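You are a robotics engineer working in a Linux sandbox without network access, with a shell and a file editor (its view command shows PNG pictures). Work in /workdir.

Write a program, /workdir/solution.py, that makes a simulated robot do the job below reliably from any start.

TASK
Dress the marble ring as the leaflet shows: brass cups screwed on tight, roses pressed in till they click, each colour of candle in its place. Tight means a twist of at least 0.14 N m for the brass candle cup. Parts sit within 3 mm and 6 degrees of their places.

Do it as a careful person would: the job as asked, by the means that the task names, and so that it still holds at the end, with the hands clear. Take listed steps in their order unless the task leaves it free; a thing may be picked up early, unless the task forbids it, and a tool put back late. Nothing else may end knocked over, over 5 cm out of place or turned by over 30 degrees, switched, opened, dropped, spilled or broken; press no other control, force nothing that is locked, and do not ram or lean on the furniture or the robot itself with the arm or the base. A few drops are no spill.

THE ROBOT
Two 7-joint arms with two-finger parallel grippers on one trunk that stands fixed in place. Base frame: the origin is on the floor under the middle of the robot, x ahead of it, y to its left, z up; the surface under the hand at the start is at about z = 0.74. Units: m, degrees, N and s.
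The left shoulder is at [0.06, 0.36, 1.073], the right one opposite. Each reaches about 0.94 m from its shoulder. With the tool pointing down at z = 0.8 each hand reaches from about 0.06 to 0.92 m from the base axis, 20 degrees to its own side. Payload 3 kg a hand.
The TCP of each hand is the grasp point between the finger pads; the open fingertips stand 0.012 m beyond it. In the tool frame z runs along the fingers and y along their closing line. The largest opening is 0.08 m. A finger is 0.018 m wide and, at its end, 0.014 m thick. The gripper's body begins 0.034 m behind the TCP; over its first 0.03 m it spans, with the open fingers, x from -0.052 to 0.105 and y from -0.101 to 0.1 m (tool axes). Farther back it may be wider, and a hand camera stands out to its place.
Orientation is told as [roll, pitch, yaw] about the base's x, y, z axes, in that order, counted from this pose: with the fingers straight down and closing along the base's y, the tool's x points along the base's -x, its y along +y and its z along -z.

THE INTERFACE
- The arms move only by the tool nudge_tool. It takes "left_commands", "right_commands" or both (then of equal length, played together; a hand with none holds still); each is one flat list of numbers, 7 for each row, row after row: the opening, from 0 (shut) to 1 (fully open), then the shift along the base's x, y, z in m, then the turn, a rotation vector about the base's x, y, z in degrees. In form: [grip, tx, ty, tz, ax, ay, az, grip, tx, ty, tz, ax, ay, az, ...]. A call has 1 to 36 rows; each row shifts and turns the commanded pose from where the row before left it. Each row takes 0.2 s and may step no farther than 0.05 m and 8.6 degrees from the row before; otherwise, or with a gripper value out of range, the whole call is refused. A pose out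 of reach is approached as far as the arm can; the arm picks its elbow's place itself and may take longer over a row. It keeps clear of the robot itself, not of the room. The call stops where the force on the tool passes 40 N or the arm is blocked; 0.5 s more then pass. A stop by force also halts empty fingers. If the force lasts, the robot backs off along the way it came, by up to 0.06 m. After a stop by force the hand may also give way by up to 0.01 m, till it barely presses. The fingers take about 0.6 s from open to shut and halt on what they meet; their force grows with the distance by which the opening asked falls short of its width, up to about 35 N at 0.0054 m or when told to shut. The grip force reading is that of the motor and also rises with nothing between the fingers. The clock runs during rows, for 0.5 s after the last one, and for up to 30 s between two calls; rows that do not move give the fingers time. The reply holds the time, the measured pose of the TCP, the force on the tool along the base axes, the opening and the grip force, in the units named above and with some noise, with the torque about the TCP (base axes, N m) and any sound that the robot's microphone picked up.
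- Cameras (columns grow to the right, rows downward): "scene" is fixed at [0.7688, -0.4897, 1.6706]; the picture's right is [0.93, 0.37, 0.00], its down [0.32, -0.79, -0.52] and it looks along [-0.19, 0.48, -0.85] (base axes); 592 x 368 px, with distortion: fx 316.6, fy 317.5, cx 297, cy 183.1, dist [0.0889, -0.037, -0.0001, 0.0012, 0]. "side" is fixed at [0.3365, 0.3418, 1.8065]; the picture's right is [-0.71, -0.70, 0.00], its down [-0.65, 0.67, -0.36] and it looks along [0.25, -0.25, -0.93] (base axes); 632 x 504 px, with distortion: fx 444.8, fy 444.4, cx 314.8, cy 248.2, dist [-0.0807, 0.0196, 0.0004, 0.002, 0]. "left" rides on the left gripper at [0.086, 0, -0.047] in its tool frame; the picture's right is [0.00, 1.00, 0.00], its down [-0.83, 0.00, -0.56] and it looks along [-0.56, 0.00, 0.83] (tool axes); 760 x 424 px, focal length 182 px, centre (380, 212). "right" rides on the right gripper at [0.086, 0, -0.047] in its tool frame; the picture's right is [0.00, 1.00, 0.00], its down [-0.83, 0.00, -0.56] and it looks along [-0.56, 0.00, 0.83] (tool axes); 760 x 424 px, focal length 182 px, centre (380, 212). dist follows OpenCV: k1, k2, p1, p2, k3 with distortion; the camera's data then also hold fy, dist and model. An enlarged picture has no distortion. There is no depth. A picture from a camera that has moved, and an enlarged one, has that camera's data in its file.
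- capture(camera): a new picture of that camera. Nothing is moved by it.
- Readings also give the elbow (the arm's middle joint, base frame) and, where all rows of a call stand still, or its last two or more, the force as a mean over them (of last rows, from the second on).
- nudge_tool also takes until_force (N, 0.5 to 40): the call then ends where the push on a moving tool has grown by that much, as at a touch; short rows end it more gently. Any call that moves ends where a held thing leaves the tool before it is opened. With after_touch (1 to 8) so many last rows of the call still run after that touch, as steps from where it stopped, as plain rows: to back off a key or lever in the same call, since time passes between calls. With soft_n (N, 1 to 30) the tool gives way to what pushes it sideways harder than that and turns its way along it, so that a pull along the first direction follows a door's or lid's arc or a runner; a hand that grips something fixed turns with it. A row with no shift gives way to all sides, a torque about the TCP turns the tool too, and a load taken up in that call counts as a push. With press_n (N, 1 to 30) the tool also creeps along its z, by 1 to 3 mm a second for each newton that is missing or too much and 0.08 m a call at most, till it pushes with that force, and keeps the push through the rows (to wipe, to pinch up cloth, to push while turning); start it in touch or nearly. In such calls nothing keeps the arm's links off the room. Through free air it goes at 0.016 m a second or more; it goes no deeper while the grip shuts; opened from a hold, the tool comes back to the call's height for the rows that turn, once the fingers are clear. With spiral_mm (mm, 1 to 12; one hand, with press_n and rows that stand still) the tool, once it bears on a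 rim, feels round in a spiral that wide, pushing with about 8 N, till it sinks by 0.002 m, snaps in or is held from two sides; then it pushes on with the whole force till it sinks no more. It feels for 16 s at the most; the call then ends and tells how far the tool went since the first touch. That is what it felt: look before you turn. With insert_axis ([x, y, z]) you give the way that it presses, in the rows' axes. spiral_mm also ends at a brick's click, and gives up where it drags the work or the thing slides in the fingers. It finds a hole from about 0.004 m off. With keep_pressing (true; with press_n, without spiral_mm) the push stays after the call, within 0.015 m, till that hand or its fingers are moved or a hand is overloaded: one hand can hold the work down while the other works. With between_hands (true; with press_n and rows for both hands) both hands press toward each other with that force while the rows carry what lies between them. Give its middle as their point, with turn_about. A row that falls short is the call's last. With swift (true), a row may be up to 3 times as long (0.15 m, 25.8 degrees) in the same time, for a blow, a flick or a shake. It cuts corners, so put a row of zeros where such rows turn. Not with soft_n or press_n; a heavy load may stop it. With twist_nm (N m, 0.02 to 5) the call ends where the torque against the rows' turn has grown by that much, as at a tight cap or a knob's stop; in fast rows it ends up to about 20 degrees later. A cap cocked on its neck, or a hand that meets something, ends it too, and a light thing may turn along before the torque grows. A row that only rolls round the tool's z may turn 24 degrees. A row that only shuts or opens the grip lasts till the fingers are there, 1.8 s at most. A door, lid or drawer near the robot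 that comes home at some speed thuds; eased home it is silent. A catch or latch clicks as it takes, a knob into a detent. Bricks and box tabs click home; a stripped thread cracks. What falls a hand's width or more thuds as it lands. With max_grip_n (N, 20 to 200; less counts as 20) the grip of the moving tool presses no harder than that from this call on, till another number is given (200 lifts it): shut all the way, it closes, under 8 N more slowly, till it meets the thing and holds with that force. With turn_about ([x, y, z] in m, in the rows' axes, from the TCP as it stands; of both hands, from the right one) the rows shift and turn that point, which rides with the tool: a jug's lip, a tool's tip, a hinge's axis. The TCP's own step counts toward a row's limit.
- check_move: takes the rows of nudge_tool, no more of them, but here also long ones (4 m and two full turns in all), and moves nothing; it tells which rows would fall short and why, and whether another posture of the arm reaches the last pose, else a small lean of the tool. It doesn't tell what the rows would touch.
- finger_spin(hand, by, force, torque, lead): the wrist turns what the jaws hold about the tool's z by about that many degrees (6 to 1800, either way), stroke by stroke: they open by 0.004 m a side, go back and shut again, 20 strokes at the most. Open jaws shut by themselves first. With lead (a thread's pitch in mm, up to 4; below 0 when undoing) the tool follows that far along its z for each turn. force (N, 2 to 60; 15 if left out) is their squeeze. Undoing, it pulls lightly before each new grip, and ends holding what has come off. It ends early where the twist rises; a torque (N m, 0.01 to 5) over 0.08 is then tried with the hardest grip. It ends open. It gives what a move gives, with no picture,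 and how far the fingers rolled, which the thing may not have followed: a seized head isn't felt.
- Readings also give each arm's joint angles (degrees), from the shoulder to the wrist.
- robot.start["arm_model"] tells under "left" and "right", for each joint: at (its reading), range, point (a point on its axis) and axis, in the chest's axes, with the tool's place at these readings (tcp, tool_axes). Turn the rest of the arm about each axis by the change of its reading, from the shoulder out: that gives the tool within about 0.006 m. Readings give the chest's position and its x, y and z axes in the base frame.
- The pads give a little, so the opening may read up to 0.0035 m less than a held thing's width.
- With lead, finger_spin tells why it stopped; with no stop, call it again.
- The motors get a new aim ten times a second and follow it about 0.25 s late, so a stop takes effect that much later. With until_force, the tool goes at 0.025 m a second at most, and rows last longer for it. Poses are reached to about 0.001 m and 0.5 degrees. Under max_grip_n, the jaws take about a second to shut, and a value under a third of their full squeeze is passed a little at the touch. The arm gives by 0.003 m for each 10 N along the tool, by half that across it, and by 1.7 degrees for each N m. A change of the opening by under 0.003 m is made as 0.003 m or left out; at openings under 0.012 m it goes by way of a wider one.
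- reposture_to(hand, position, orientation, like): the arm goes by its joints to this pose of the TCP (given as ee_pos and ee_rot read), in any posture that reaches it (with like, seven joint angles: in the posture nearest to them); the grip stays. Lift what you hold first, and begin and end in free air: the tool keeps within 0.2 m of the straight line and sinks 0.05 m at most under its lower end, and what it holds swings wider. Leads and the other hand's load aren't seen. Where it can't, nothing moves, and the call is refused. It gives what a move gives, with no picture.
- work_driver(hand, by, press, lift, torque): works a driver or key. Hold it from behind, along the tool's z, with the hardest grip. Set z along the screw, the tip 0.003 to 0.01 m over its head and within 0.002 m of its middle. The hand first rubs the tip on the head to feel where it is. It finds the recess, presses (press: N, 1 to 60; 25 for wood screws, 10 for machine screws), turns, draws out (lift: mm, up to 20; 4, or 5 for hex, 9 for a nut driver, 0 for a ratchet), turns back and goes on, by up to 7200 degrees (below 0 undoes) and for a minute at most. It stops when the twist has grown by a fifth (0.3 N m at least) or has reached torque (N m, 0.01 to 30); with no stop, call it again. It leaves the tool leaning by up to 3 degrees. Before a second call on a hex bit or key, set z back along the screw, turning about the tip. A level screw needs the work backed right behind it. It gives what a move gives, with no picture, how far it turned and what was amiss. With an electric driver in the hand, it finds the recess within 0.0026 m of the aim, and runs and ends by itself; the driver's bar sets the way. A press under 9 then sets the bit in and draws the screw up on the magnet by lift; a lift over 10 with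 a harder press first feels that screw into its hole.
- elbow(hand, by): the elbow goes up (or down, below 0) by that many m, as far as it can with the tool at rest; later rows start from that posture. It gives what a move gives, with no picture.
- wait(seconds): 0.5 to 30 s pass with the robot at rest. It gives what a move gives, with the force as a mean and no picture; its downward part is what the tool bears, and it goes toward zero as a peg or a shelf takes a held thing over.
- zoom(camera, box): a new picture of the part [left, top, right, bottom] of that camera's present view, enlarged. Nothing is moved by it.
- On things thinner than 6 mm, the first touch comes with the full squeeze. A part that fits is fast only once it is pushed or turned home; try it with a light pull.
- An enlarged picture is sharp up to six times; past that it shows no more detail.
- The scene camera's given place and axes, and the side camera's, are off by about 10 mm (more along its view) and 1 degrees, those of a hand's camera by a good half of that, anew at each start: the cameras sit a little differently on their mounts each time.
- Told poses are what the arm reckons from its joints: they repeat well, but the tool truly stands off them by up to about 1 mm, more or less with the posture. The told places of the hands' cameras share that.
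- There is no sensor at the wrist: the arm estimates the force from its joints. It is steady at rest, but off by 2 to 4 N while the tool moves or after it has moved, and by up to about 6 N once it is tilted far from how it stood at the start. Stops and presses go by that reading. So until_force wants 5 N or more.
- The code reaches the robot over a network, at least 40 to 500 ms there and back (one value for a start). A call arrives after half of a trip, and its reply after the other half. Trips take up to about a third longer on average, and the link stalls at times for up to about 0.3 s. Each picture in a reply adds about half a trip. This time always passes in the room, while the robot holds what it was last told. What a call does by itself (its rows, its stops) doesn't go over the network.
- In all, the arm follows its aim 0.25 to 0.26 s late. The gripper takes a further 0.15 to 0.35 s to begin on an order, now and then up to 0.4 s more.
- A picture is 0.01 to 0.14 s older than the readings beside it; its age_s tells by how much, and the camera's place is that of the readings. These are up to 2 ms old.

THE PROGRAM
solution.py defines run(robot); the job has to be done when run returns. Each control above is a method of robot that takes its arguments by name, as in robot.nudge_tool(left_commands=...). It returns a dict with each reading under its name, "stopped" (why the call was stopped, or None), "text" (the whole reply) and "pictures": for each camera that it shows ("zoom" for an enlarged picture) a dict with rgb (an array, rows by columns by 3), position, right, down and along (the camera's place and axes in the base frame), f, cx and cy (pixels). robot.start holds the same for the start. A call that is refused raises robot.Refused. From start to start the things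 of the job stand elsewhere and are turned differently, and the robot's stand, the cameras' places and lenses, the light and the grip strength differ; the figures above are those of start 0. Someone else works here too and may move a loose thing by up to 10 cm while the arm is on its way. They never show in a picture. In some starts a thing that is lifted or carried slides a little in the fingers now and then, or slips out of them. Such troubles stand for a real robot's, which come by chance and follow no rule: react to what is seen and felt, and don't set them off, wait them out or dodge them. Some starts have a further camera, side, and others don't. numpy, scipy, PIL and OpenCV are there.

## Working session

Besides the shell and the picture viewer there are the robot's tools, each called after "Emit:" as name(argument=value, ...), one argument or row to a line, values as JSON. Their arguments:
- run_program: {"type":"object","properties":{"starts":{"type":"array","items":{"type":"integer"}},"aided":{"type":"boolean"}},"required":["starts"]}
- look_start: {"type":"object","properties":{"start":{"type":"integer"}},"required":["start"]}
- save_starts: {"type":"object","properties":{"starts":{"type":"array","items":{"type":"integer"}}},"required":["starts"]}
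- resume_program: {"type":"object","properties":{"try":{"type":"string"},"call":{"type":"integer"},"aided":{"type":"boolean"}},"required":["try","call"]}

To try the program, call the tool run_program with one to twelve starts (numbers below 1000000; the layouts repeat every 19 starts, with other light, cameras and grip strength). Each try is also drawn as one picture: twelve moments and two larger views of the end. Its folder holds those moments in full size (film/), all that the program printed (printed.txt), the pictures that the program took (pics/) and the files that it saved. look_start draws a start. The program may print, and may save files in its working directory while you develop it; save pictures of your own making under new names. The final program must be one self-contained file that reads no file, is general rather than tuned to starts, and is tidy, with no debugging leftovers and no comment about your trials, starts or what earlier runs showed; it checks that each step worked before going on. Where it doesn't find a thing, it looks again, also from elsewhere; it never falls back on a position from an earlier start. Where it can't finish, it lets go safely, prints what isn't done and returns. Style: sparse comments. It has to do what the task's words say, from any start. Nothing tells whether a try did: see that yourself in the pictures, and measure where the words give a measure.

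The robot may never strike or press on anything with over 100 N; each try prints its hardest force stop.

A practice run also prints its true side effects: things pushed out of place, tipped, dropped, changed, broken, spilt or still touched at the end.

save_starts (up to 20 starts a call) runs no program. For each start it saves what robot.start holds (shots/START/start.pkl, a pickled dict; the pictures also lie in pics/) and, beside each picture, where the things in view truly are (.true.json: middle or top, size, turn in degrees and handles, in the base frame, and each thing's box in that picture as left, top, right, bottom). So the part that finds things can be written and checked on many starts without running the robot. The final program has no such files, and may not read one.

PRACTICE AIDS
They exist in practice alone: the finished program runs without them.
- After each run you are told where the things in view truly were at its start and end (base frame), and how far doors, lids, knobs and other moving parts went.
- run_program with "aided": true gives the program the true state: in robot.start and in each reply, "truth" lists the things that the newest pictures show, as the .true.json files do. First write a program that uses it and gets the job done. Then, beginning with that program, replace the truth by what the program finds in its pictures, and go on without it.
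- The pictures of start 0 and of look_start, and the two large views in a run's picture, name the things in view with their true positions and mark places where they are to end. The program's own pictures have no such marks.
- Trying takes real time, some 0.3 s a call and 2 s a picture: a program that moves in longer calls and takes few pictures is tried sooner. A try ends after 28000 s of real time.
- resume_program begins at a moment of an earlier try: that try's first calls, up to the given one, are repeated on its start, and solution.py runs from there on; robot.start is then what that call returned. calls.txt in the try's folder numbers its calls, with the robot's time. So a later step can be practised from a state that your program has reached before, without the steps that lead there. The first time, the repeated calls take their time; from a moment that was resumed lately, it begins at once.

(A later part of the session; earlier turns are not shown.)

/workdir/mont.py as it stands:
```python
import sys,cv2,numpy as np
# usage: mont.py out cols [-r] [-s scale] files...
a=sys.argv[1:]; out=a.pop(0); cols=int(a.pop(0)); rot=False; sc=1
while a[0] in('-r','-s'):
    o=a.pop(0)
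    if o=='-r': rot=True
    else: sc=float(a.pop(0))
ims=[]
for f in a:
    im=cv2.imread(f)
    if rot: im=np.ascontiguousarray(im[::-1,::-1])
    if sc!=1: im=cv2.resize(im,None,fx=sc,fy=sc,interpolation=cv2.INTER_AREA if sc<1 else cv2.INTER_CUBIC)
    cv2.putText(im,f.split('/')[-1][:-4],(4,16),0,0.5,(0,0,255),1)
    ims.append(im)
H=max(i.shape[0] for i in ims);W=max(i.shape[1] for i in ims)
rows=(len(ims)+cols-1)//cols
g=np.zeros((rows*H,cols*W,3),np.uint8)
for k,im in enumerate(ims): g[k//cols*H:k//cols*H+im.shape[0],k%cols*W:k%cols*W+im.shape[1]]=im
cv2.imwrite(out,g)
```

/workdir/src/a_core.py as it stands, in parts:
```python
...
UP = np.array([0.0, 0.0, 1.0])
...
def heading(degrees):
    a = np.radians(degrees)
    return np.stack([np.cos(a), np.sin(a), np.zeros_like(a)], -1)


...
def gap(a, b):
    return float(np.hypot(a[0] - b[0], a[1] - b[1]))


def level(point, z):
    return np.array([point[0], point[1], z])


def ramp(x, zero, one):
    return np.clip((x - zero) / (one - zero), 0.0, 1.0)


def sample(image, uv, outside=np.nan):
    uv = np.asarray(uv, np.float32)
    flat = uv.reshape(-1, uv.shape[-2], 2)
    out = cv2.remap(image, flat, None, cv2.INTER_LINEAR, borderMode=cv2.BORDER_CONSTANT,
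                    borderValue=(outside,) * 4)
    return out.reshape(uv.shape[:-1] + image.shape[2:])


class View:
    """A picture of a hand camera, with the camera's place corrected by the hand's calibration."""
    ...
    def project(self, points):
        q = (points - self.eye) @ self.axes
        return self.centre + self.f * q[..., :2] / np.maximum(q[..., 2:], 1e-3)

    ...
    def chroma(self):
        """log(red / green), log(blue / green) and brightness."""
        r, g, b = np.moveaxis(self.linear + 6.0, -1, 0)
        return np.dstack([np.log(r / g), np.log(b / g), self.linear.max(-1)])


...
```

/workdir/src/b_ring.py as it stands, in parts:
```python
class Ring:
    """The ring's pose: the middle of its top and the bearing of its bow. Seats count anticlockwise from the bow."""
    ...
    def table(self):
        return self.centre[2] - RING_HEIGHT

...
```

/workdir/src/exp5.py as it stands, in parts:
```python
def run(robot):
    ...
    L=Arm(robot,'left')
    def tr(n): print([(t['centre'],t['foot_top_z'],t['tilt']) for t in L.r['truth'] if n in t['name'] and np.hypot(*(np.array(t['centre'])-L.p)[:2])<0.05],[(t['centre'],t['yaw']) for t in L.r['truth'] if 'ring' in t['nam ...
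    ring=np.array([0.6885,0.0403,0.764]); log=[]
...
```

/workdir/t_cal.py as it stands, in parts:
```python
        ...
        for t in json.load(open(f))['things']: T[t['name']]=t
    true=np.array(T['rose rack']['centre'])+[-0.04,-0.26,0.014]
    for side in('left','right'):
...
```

View /workdir/v/a.png

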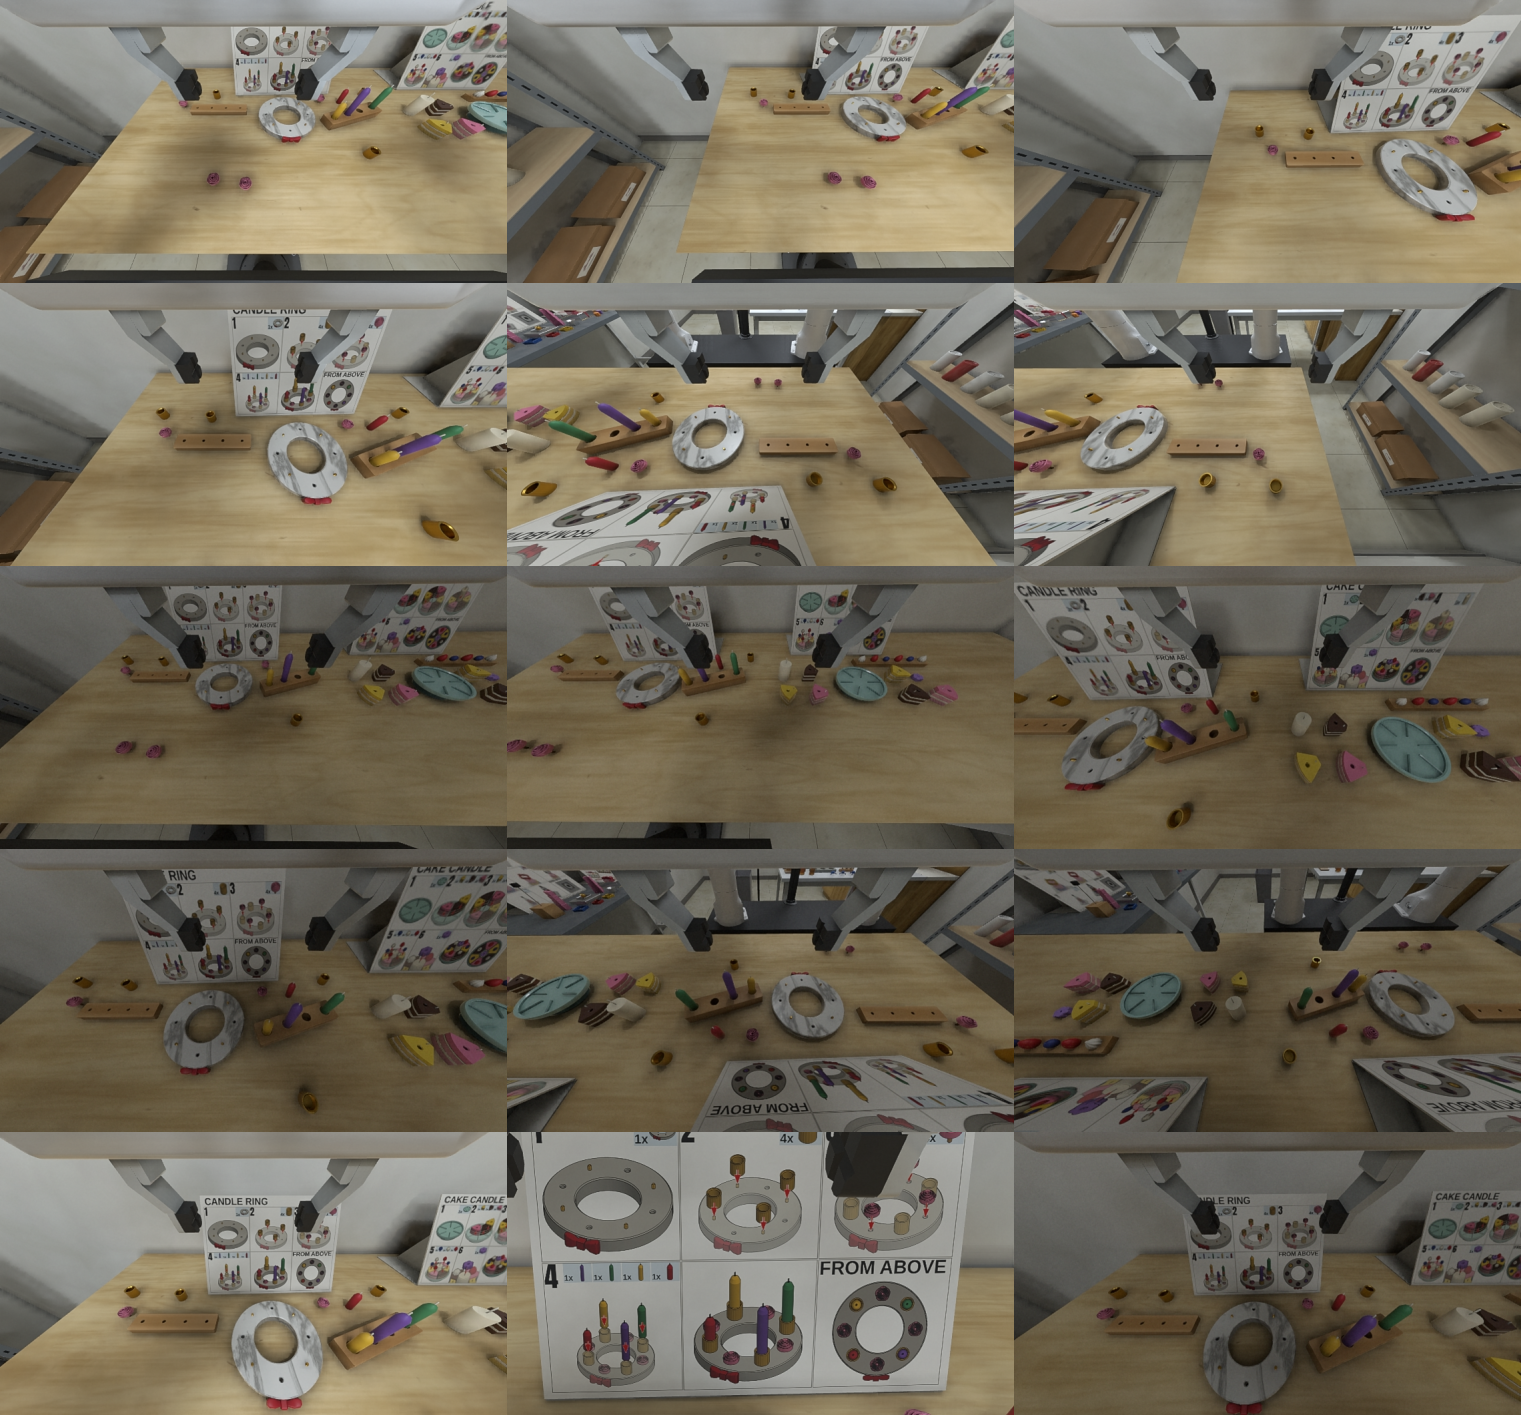

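```bash
cd /workdir; cat > off.py <<'E'
import pickle,time,glob,json,re,sys
def source(*names): return ''.join(open(f'src/{n}.py').read() for n in names)
def truth(s):
    T={}
    for f in glob.glob(f'shots/{s}/pics/*.true.json'):
        for t in json.load(open(f))['things']: T[t['name'],tuple(t['centre'])]=t
    return list(T.values())
def load(s):
    D=pickle.load(open(glob.glob(f'runs/01[23]_start{s}/data.pkl')[0],'rb')); CAL=pickle.load(open('cal.pkl','rb')); out={}
    for side in('left','right'):
        m,w,c,b=CAL[s,side]; dz=D['touch'].get(side,0.7763)-0.0123-c[2]
        p=[p for sd,p,_,_ in D['cal'] if sd==side][0]
        m=m.copy(); m[:3]+=dz*np.array([p['right'][2],p['down'][2],p['along'][2]])
        out[side]=(m,w,Ring(c+dz*UP,b))
    V={k:[View(p,*out[sd][:2]) for sd,p,_,_ in D[k]] for k in('cal','survey','leaf','tips')}
    return V,out['left'][2]
E
cat > t_col.py <<'E'
exec(open('off.py').read()); exec(source('a_core','b_ring'))
import matplotlib; matplotlib.use('Agg'); import matplotlib.pyplot as plt
E
python -c "import matplotlib; print(matplotlib.__version__)"
cat > t_col.py <<'E'
exec(open('off.py').read()); exec(source('a_core','b_ring'))
S={}
rng=np.random.default_rng(0)
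for s in range(10):
    V,ring=load(s); T=truth(s)
    for v in V['survey']:
        ref=np.nanmedian(sample(v.chroma,v.project(np.c_[rng.uniform(0.35,0.8,500),rng.uniform(-0.4,0.4,500),np.full(500,0.74)])),axis=0)
        def add(n,P):
            q=(P-v.eye)@v.axes; ok=(q[:,1]/q[:,2]<0.4)&(np.linalg.norm(q,axis=1)<0.45)
            if ok.any():
                c=sample(v.chroma,v.project(P[ok])); c=c[np.isfinite(c[:,0])]; c[:,2]/=ref[2]; S.setdefault(n,[]).append(np.c_[c,c[:,:2]-ref[:2]])
        add('table',np.c_[rng.uniform(0.25,0.45,100),rng.uniform(-0.4,0.4,100),np.full(100,0.74)])
        S.setdefault('ref',[]).append(np.r_[ref,0,0][None])
        for t in T:
            c=np.array(t['centre']); n=t['name']; u=rng.uniform(-1,1,(60,3))
            if 'dinner' in n: add(n,c+u*[0.004,0.004,0.02]+[0,0,0.005])
            elif 'cup' in n: add(n,c+u*0.009)
            elif 'wax rose' in n: add(n,c+[0,0,0.006]+u*[0.007,0.007,0.003])
            elif 'wedge' in n or 'cream' in n: add(n,c+[0,0,0.01]+u*0.007)
            elif n in('rose rack','candle block'):
                a=heading(t['yaw']); add(n,level(c,t['foot_top_z'][1])+u[:,:1]*0.1*a+np.sign(u[:,1:2])*0.017*np.cross(a,UP))
        add('marble',ring.centre+rng.uniform(0.06,0.095,(60,1))*heading(rng.uniform(0,360,60)))
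        add('bow',ring.centre-0.005*UP+0.11*heading(ring.bow+rng.uniform(-12,12,30)))
im=np.full((900,1200,3),255,np.uint8); cols={}
for k,(n,c) in enumerate(S.items()):
    c=np.vstack(c); print('%-24s'%n,*[np.percentile(c[:,j],[5,25,50,75,95]).round(2) for j in range(3)]); 
    if n in('table','rose rack','candle block','cream centre candle'): print(' '*24,*[np.percentile(c[:,j],[5,25,50,75,95]).round(2) for j in (3,4)])
    col=cv2.cvtColor(np.uint8([[[(k*37)%180,255,120+135*(k%2)]]]),cv2.COLOR_HSV2BGR)[0,0].tolist()
    for p in c[rng.permutation(len(c))[:1500]]: cv2.circle(im,(int(450+p[0]*400),int(300-p[1]*350)),1,col,-1)
    m=np.median(c,0); cols[n]=(m,col)
for n,(m,col) in cols.items(): cv2.putText(im,n,(int(450+m[0]*400),int(300-m[1]*350)),0,0.45,(0,0,0),1)
for a in np.arange(-2,2,0.5): cv2.line(im,(int(450+a*400),0),(int(450+a*400),900),(200,200,200)); cv2.line(im,(0,int(300-a*350)),(1200,int(300-a*350)),(200,200,200))
cv2.imwrite('v/a.png',im)
E
python t_col.py
```

```text
table                    [0.09 0.1  0.11 0.13 0.15] [-0.32 -0.28 -0.26 -0.23 -0.2 ] [0.82 0.99 1.07 1.15 1.26]
                         [-0.03 -0.02 -0.01  0.01  0.03] [-0.06 -0.02  0.    0.03  0.06]
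ref                      [0.11 0.11 0.12 0.12 0.13] [-0.27 -0.26 -0.25 -0.25 -0.24] [122.91 141.38 147.7  154.02 162.52]
red dinner candle        [0.86 1.01 1.06 1.1  1.15] [-0.13 -0.02  0.04  0.09  0.12] [0.58 0.68 0.77 0.86 0.99]
brass candle cup         [0.2  0.27 0.32 0.37 0.49] [-1.55 -1.21 -1.   -0.82 -0.65] [0.35 0.49 0.62 0.72 1.  ]
pink wax rose            [0.5  0.53 0.56 0.59 0.67] [0.17 0.21 0.22 0.24 0.27] [0.49 0.59 0.66 0.76 0.9 ]
marble                   [-0.02 -0.01 -0.01 -0.    0.01] [-0.01  0.01  0.02  0.03  0.04] [0.79 0.94 1.08 1.18 1.26]
bow                      [0.25 0.9  0.97 1.06 1.23] [0.01 0.08 0.1  0.12 0.16] [0.69 0.77 0.86 0.93 1.  ]
rose rack                [0.16 0.19 0.21 0.22 0.24] [-0.37 -0.34 -0.31 -0.27 -0.23] [0.8  0.89 0.95 0.99 1.05]
                         [0.05 0.07 0.09 0.1  0.12] [-0.11 -0.09 -0.06 -0.03  0.02]
yellow dinner candle     [0.21 0.23 0.25 0.27 0.29] [-1.07 -1.02 -0.99 -0.95 -0.89] [0.63 0.74 0.85 1.   1.14]
purple dinner candle     [0.32 0.33 0.34 0.35 0.37] [0.47 0.51 0.55 0.6  0.63] [0.46 0.5  0.58 0.72 0.8 ]
candle block             [0.07 0.2  0.23 0.26 0.33] [-0.44 -0.37 -0.32 -0.25  0.45] [0.47 0.66 0.79 0.88 0.99]
                         [-0.04  0.09  0.11  0.14  0.21] [-0.2  -0.11 -0.07 -0.    0.69]
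green dinner candle      [-0.53 -0.5  -0.46 -0.43 -0.39] [-0.45 -0.43 -0.4  -0.38 -0.35] [0.4  0.45 0.52 0.63 0.71]
yellow wax cake wedge    [0.12 0.12 0.13 0.14 0.23] [-1.36 -0.9  -0.84 -0.77 -0.7 ] [0.45 0.89 1.06 1.11 1.15]
cream centre candle      [0.02 0.02 0.03 0.03 0.04] [-0.1  -0.09 -0.08 -0.08 -0.07] [0.95 1.   1.04 1.09 1.11]
                         [-0.1  -0.09 -0.08 -0.08 -0.08] [0.14 0.16 0.16 0.17 0.17]Traceback (most recent call last):
  File "<string>", line 1, in <module>
    import matplotlib; print(matplotlib.__version__)
    ^^^^^^^^^^^^^^^^^
ModuleNotFoundError: No module named 'matplotlib'
```

View /workdir/v/a.png

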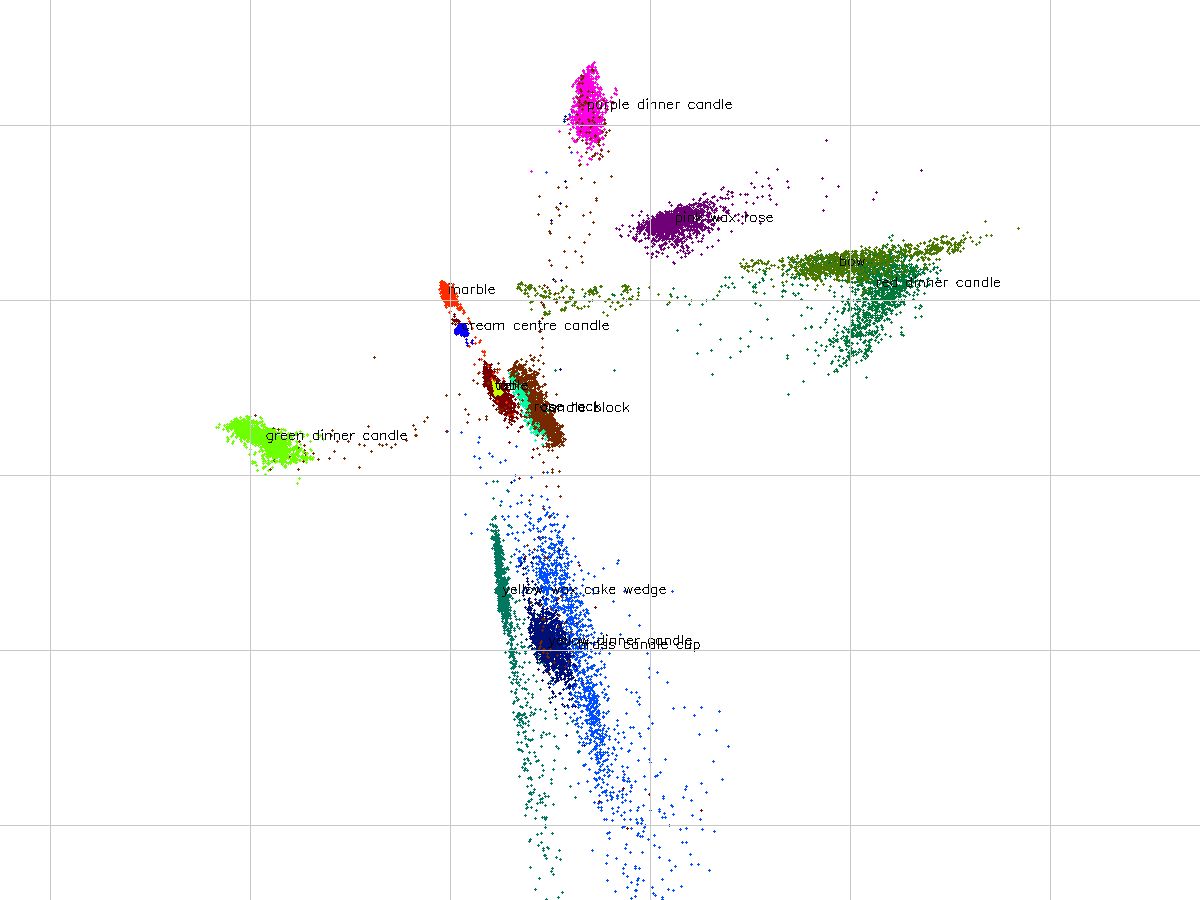

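```bash
cd /workdir; cat > src/c_survey.py <<'E'


TINTS = ("gold", "pink", "red", "green", "purple")


def tint(chroma, name):
    """How surely each pixel has a colour, from 0 to 1."""
    red, blue = chroma[..., 0], chroma[..., 1]
    if name == "gold":
        return ramp(blue, -0.42, -0.66) * ramp(red + 0.12 * blue, 0.04, 0.09) * ramp(red + 0.3 * blue, 0.5, 0.35)
    if name == "pink":
        return ramp(red, 0.2, 0.45) * ramp(blue - 0.15 * red, -0.08, 0.06) * ramp(red - blue, 0.0, 0.15) \
            * ramp(red - 2.0 * blue, 0.62, 0.45)
    if name == "red":
        return ramp(red, 0.4, 0.8) * ramp(red - 2.0 * blue, 0.45, 0.62) * ramp(blue, -0.5, -0.35)
    if name == "green":
        return ramp(red, -0.03, -0.3) * ramp(blue, -0.08, -0.2)
    return ramp(blue, 0.08, 0.35) * ramp(blue - red, -0.12, 0.03) * ramp(red, 0.08, 0.18)


def bare_table(view):
    """The pixels that show nothing but the table's wood."""
    red, blue, bright = np.moveaxis(view.chroma, -1, 0)
    hue = cv2.GaussianBlur(red + 0.33 * blue, (0, 0), 1.0)
    likely = (np.abs(blue + 0.27) < 0.12) & (np.abs(hue - 0.025) < 0.06)
    if likely.mean() < 0.02:
        return np.zeros_like(red)
    wood = ((np.abs(hue - np.median(hue[likely])) < 0.04) & (np.abs(blue - np.median(blue[likely]) + 0.03) < 0.12)
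            & (bright > 0.3 * np.median(bright[likely])))
    return cv2.erode(wood.astype(np.float32), np.ones((3, 3)))


class Survey:
    """What stands on the table: the space that no picture shows to be empty, and its colours."""
    CELL = 0.004
    LEVELS = np.array([0.008, 0.015, 0.022, 0.03, 0.04, 0.05, 0.062, 0.075, 0.09, 0.105, 0.12, 0.14, 0.17, 0.2, 0.24])

    def __init__(self, views, ring):
        x, y = np.meshgrid(np.arange(0.16, 1.04, self.CELL), np.arange(-0.8, 0.8, self.CELL), indexing="ij")
        self.cells = np.stack([x, y, np.full_like(x, ring.table)], -1).astype(np.float32)
        empty = np.zeros((len(self.LEVELS),) + x.shape, np.float32)
        votes = np.zeros(empty.shape + (len(TINTS),), np.float32)
        for view in views:
            wood = bare_table(view)
            tints = [np.dstack([tint(view.chroma, name) for name in names]).astype(np.float32)
                     for names in (TINTS[:3], TINTS[3:])]
            weight = ramp(np.linalg.norm(self.cells - view.eye, axis=-1), 0.8, 0.55)
            for k, height in enumerate(self.LEVELS):
                uv = view.project(self.cells + height * UP)
                empty[k] += weight * sample(wood, uv, 0.0)
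                votes[k] += weight[..., None] * np.dstack([sample(image, uv, 0.0) for image in tints])
        self.empty,self.votes=empty,votes
        self.solid = np.logical_and.accumulate(empty < 1.2)
        self.height = np.append(0.0, self.LEVELS)[self.solid.sum(0)]
E
cat > t_sur.py <<'E'
exec(open('off.py').read()); exec(source('a_core','b_ring','c_survey'))
ims=[]
for s in map(int,sys.argv[1:]):
    V,ring=load(s); t=time.time(); S=Survey(V['survey'],ring); print(s,time.time()-t)
    h=cv2.applyColorMap(np.uint8(np.sqrt(S.height/0.24)*255),cv2.COLORMAP_TURBO); h[S.height==0]=255
    pal=np.array([[0,200,255],[200,100,255],[0,0,255],[0,200,0],[255,0,120]])
    v=S.votes[1]*S.solid[1][...,None]; c=np.uint8(np.clip(np.minimum(v/6,1)@pal,0,255)); c[~S.solid[1]]=255
    ims.append(np.hstack([h[::-1,::-1],c[::-1,::-1]]))
cv2.imwrite('v/a.png',cv2.resize(np.vstack(ims),None,fx=2,fy=2,interpolation=cv2.INTER_NEAREST))
E
python t_sur.py 2 7 9
```

```text
2 1.7041244506835938
7 1.6570701599121094
9 1.6572749614715576
```

View /workdir/v/a.png

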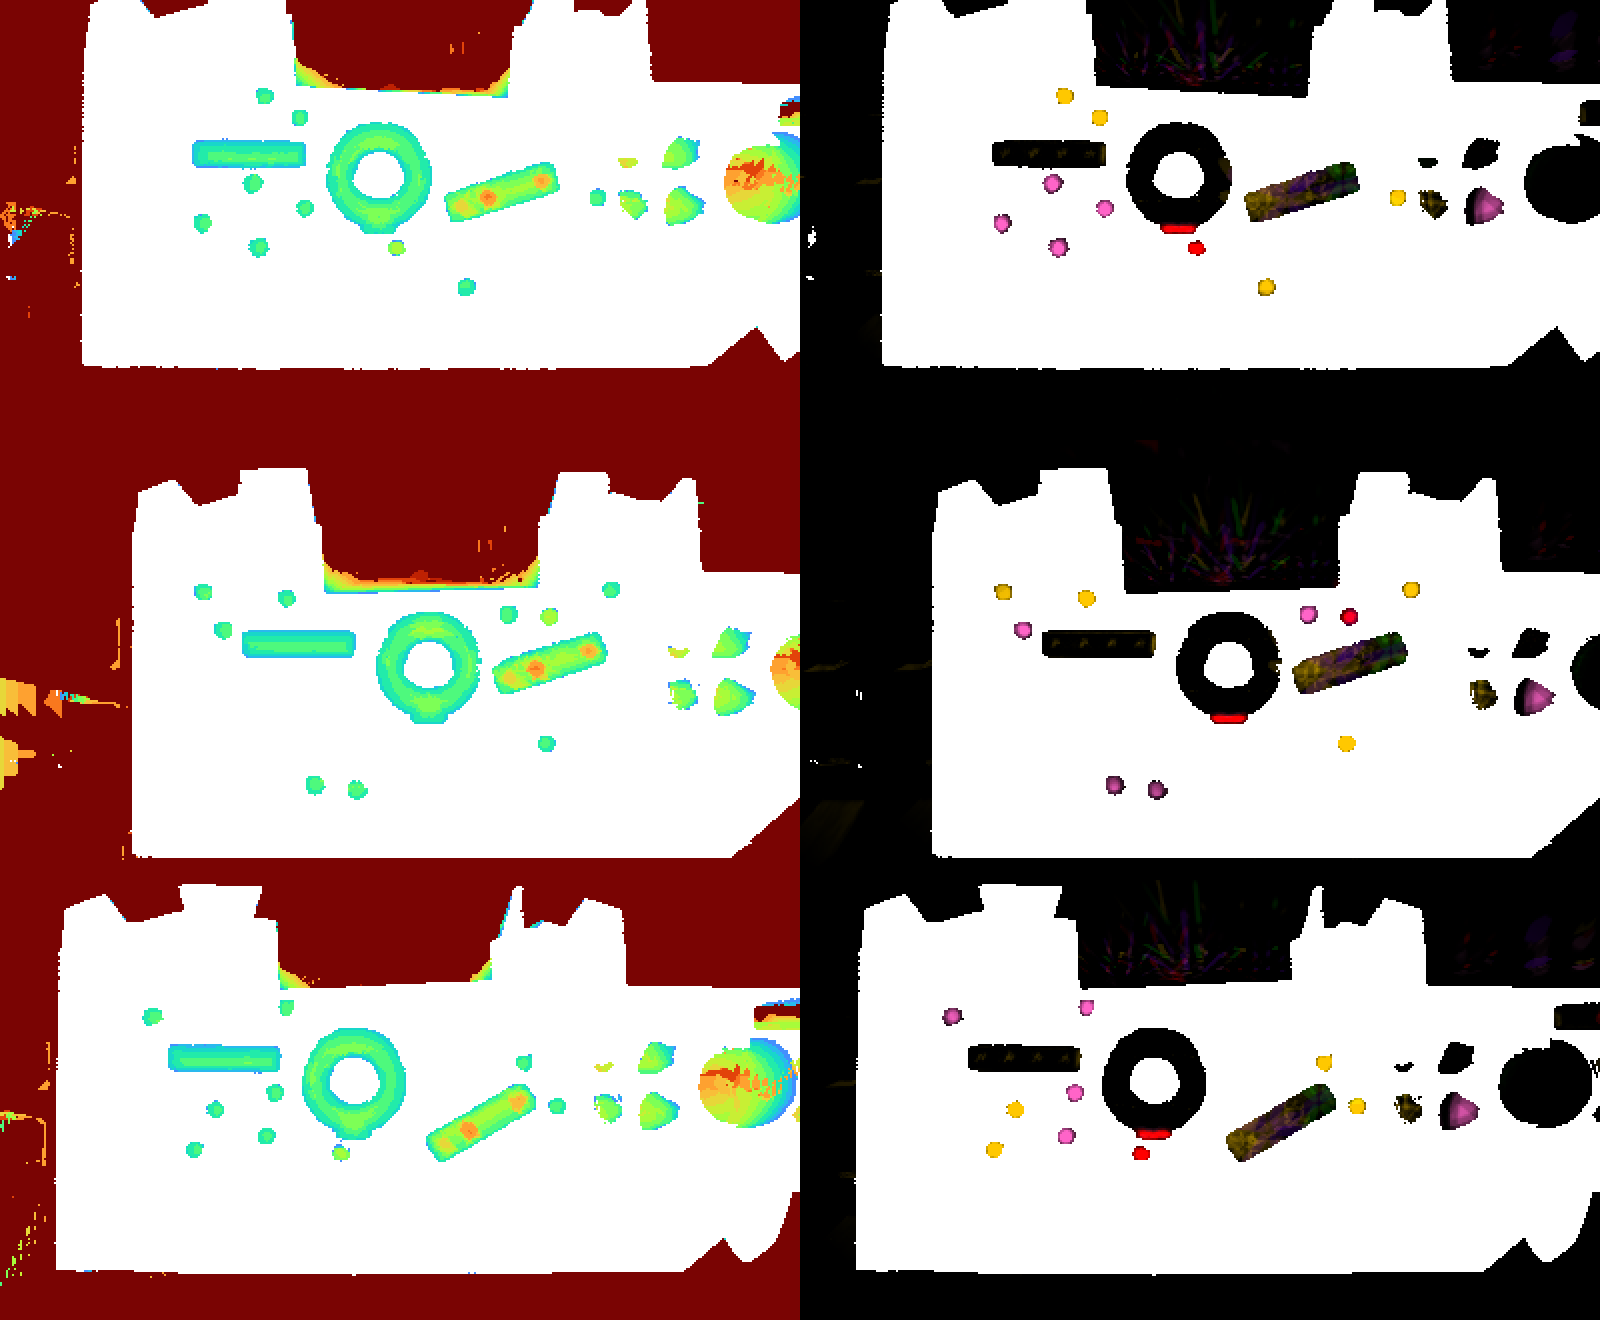

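```bash
cd /workdir; cat > t_a.py <<'E'
exec(open('off.py').read()); exec(source('a_core','b_ring','c_survey'))
rows=[]
for s in(2,9):
    V,ring=load(s); c=level(ring.centre+[0.035,-0.5,0],0.785); a=[];b=[];d=[];e=[]
    for v in V['survey'][6:]:
        u=v.project(c); cut=lambda im:cv2.resize(cv2.getRectSubPix(im,(80,60),tuple(map(float,u))),None,fx=3,fy=3,interpolation=cv2.INTER_NEAREST)
        g=lambda x:np.dstack([np.uint8(np.clip(x,0,255))]*3)
        a.append(cut(v.rgb[...,::-1].copy())); b.append(cut(g(bare_table(v)*255))); d.append(cut(g(128+(v.chroma[...,1]+0.26)*600))); e.append(cut(g(128+(v.chroma[...,0]+0.33*v.chroma[...,1]-0.025)*1500)))
    rows+=[np.hstack(x) for x in(a,b,d,e)][:4 if s==2 else 2]
cv2.imwrite('v/a.png',np.vstack(rows))
E
python t_a.py
```

```text
(no output)
```

View /workdir/v/a.png

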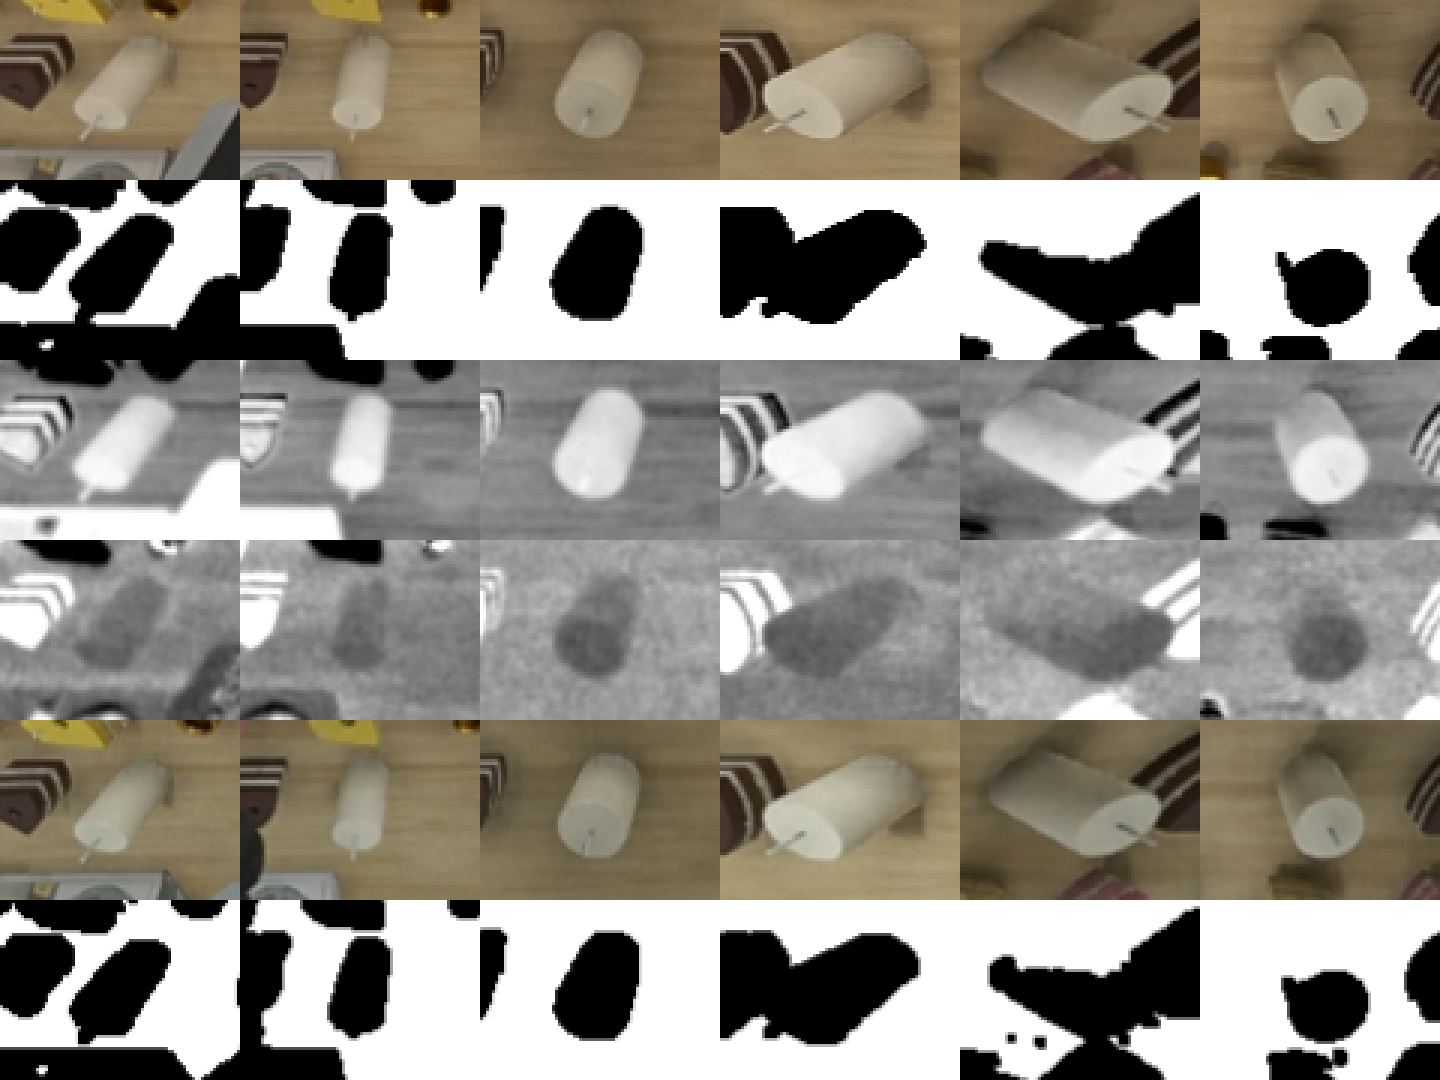

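```bash
cd /workdir; sed -i 's/empty < 1.2/empty < 2.3/; s/np.median(blue\[likely\]) + 0.03) < 0.12/np.median(blue[likely]) + 0.04) < 0.12/' src/c_survey.py; python - <<'E'
s=open('/workdir/t_sur.py').read()
s=s.replace("ims.append(np.hstack([h[::-1,::-1],c[::-1,::-1]]))","ims.append(h[::-1,::-1])").replace("np.vstack(ims)","np.vstack([np.hstack(ims[i:i+2]) for i in range(0,len(ims),2)])")
open('/workdir/t_sur.py','w').write(s)
E
python t_sur.py 2 7 9 5
```

```text
2 1.8049983978271484
7 1.6969544887542725
9 1.8505809307098389
5 1.5410375595092773
```

View /workdir/v/a.png

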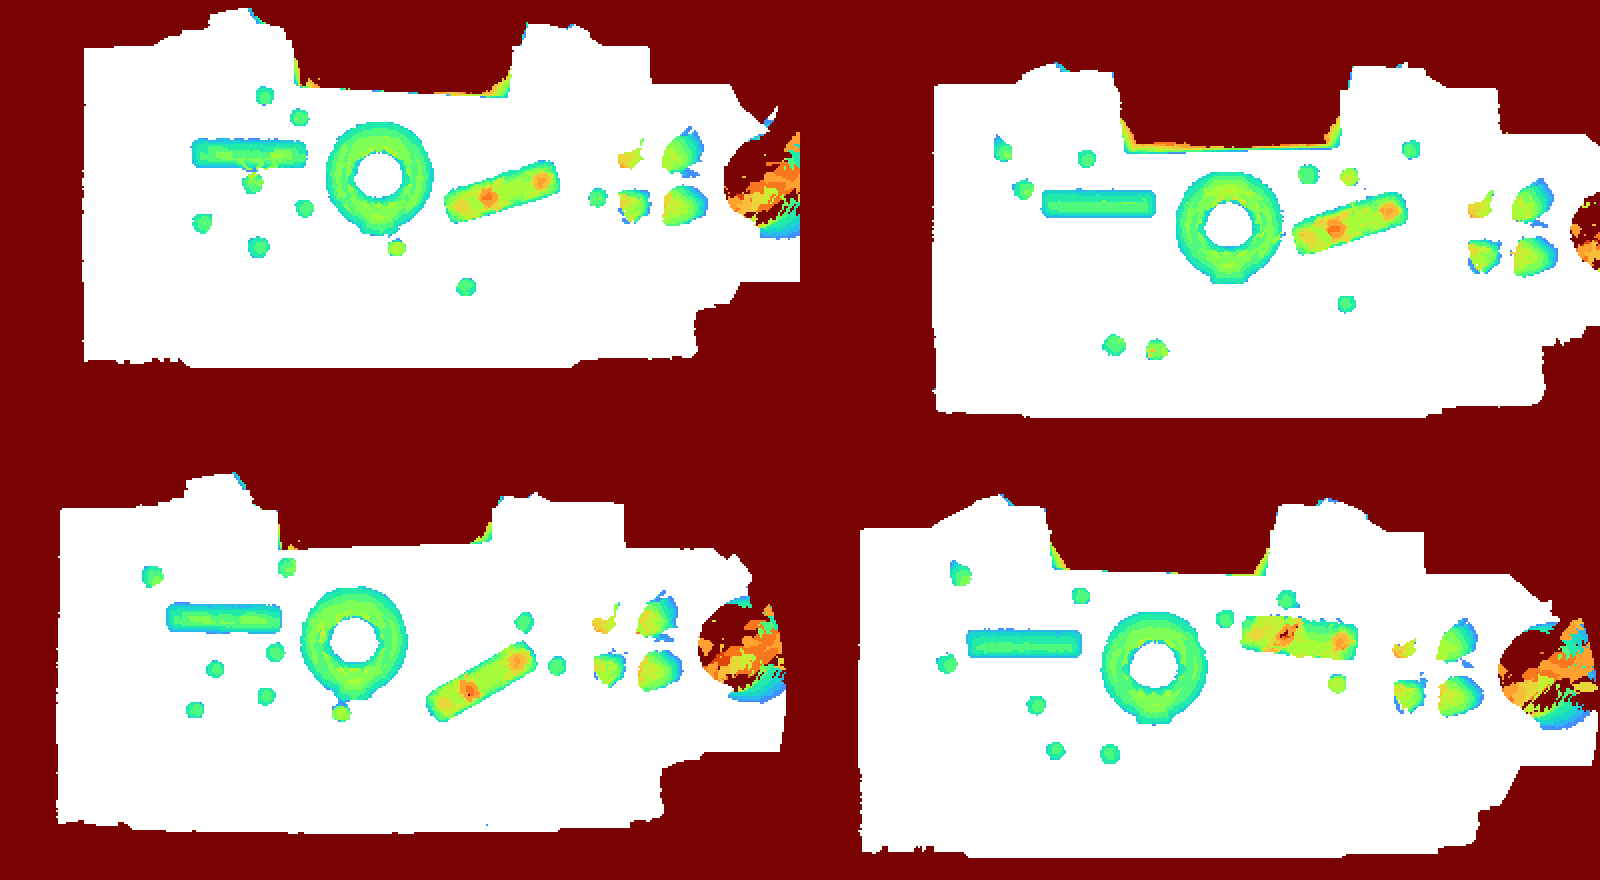

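```bash
cd /workdir; python - <<'E'
s=open('src/c_survey.py').read()
s=s[:s.index("        self.empty,self.votes")]
s=s.replace("""        for view in views:
            wood""","""        looks = np.zeros_like(empty)
        for view in views:
            wood""").replace("""            tints = [np.dstack([tint(view.chroma, name) for name in names]).astype(np.float32)
                     for names in (TINTS[:3], TINTS[3:])]
""","""            layers = np.dstack([wood, np.ones_like(wood)] + [tint(view.chroma, name) for name in TINTS])
            halves = [np.ascontiguousarray(half, np.float32) for half in (layers[..., :4], layers[..., 4:])]
""").replace("""                empty[k] += weight * sample(wood, uv, 0.0)
                votes[k] += weight[..., None] * np.dstack([sample(image, uv, 0.0) for image in tints])
""","""                votes[k] += weight[..., None] * np.dstack([sample(half, uv, 0.0) for half in halves])
""").replace("""        empty = np.zeros((len(self.LEVELS),) + x.shape, np.float32)
        votes = np.zeros(empty.shape + (len(TINTS),), np.float32)
        looks = np.zeros_like(empty)
""","""        votes = np.zeros((len(self.LEVELS), *x.shape, 2 + len(TINTS)), np.float32)
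""")
s+='''        empty, looks, *colours = np.moveaxis(votes, -1, 0)
        self.height = self.heights(empty < 1.2)
        self.colours = {name: (count > 0.5 * looks) & (count > 2.0) & (empty < 2.3)
                        for name, count in zip(TINTS, colours)}

    def heights(self, solid):
        """Heights of what rests on the table. Small things may overhang; a leaflet leans back from its foot."""
        wide = ndimage.binary_dilation(ndimage.binary_opening(solid[0], np.ones((20, 20))), iterations=2) & solid[0]
        height = np.zeros(solid.shape[1:])
        resting = solid[0] & ~wide
        for top, layer in zip(self.LEVELS, solid):
            resting = layer & (ndimage.binary_dilation(resting, iterations=2) if top < 0.1 else resting)
            height[resting] = top + 0.005
        rows = np.arange(len(wide))[:, None]
        depth = self.CELL * (rows - np.maximum.accumulate(np.where(wide, 0, rows)))
        return np.where(wide, np.minimum(depth / np.tan(np.radians(22.0)), 0.27), height)

    def blobs(self, name):
        """Each piece of a colour: its cells on the table, and their heights."""
        labels, count = ndimage.label(self.colours[name])
        for label, box in enumerate(ndimage.find_objects(labels), 1):
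            k, i, j = np.nonzero(labels[box] == label)
            if len(k) > 25:
                yield self.cells[i + box[1].start, j + box[2].start], self.LEVELS[k + box[0].start]
'''
open('src/c_survey.py','w').write(s)
E
cat > t_sur.py <<'E'
exec(open('off.py').read()); exec(source('a_core','b_ring','c_survey'))
ims=[];R={}
for s in range(10):
    V,ring=load(s); t=time.time(); S=Survey(V['survey'],ring); T=truth(s)
    h=cv2.applyColorMap(np.uint8(np.sqrt(S.height/0.27)*255),cv2.COLORMAP_TURBO); h[S.height==0]=255
    ims.append(h[::-1,::-1])
    for n in TINTS:
        for P,z in S.blobs(n):
            c=P.mean(0); t=min(T,key=lambda t:gap(t['centre'],c)); d=gap(t['centre'],c); e=4*np.sqrt(np.linalg.eigvalsh(np.cov(P[:,:2].T)))
            R.setdefault((n,t['name'] if d<0.015 else '?'),[]).append([len(z),z.min()*1e3,z.max()*1e3,z.mean()*1e3,e[0]*1e3,e[1]*1e3,d*1e3,*((c-ring.centre)[:2]*1e3)])
for k,r in R.items():
    r=np.array(r)
    if k[1]=='?' and k[0]!='red': print(k); print(r.round().astype(int))
    else: print(k,len(r),r.min(0).round().astype(int),r.max(0).round().astype(int))
ims=[ims[i] for i in(2,7,9,5)]
cv2.imwrite('v/a.png',cv2.resize(np.vstack([np.hstack(ims[i:i+2]) for i in range(0,len(ims),2)]),None,fx=2,fy=2,interpolation=cv2.INTER_NEAREST))
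E
python t_sur.py
```

```text
('gold', 'brass candle cup') 40 [ 199    8   40   19   29   31    0 -227 -437] [246   8  40  21  33  38   2 200 461]
('gold', 'yellow dinner candle') 10 [ 186   22   90   55   25   29    0 -131 -206] [ 227   30   90   57   28   33    3   86 -158]
('pink', 'pink wax rose') 40 [  93    8   30   20   24   26    0 -253 -156] [171   8  40  23  28  40   3 224 468]
('pink', '?')
[[ 815    8   75   32   54   76  103  -69 -608]
 [ 813    8   62   31   54   75  150  -69 -607]
 [ 826    8   75   31   54   75  102  -68 -608]
 [ 804    8   75   31   54   74  102  -68 -607]
 [ 821    8   75   33   53   74  102  -70 -607]
 [ 780    8   62   31   54   74  242  -68 -607]
 [ 801    8   75   32   53   75  101  -69 -605]
 [ 832    8   75   32   54   76  101  -68 -606]
 [ 815    8   62   31   54   74  102  -69 -607]
 [ 837    8   75   32   53   75  101  -67 -606]]
('red', 'red dinner candle') 10 [ 149    8   62   30   20   23    1 -202 -367] [190   8  62  32  23  28   2 117  25]
('red', '?') 10 [  65    8   22   14   10   64   44 -112   -2] [ 114    8   30   17   12   66  201 -108    1]
('green', 'green dinner candle') 10 [ 144   30  105   67   21   23    0  -65 -374] [ 185   40  105   74   23   29    3   48 -320]
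('purple', 'purple dinner candle') 10 [ 188   30  120   81   20   25    0 -103 -262] [ 221   40  120   84   24   31    3   73 -214]
('purple', '?')
[[  37   62   75   69   12   39  355  224 -712]
 [  52   50   75   68   14   44  283  224 -712]
 [  49   50   75   69   15   41  355  224 -710]
 [  50   50   75   68   14   44  283  225 -710]
 [  36   62   90   70   13   39  284  223 -712]
 [  48   50   75   68   14   45  382  225 -711]
 [  50   50   75   68   14   42  286  225 -712]
 [  48   50   75   68   14   42  351  225 -709]
 [  46   62   90   69   13   42  354  223 -711]]
```

View /workdir/v/a.png

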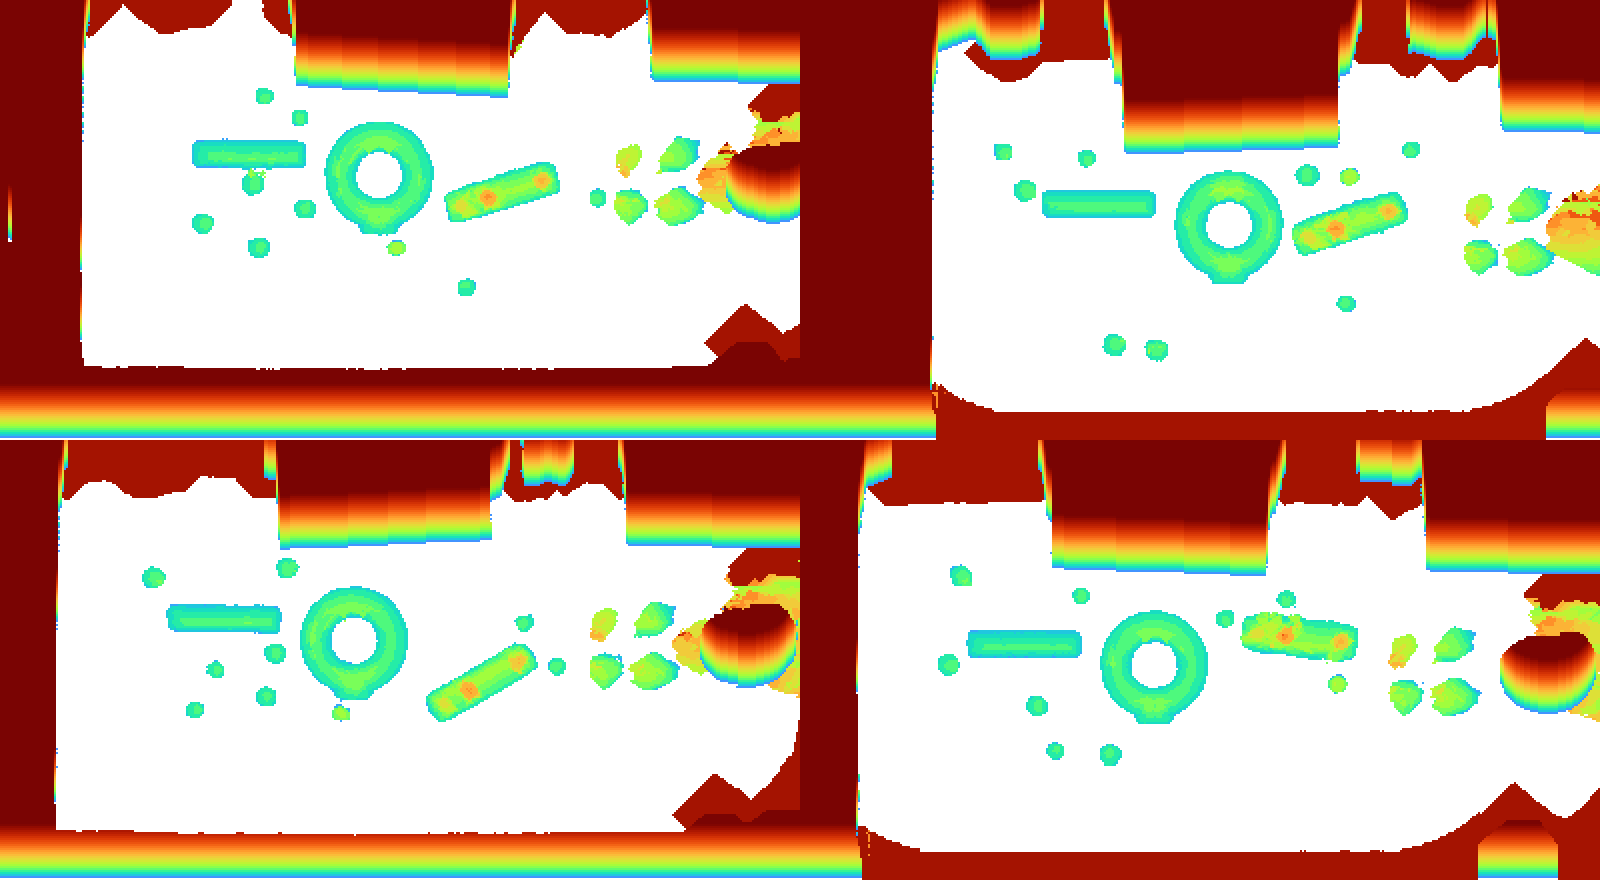

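```bash
cd /workdir; ls runs/010_start0/pics runs/011_start0/pics | grep png | tr '\n' ' '; python mont.py v/a.png 4 -r -s 0.5 $(ls runs/010_start0/pics/*zoom*.png | head -12) $(ls runs/011_start0/pics/*zoom*.png | head -12)
```

```text
082_zoom.png 084_zoom.png 087_zoom.png 089_zoom.png 092_zoom.png 094_zoom.png 103_zoom.png 107_zoom.png 111_zoom.png 114_zoom.png 118_zoom.png 130_zoom.png 133_zoom.png 135_zoom.png 155_zoom.png 160_zoom.png 168_zoom.png 176_zoom.png 
```

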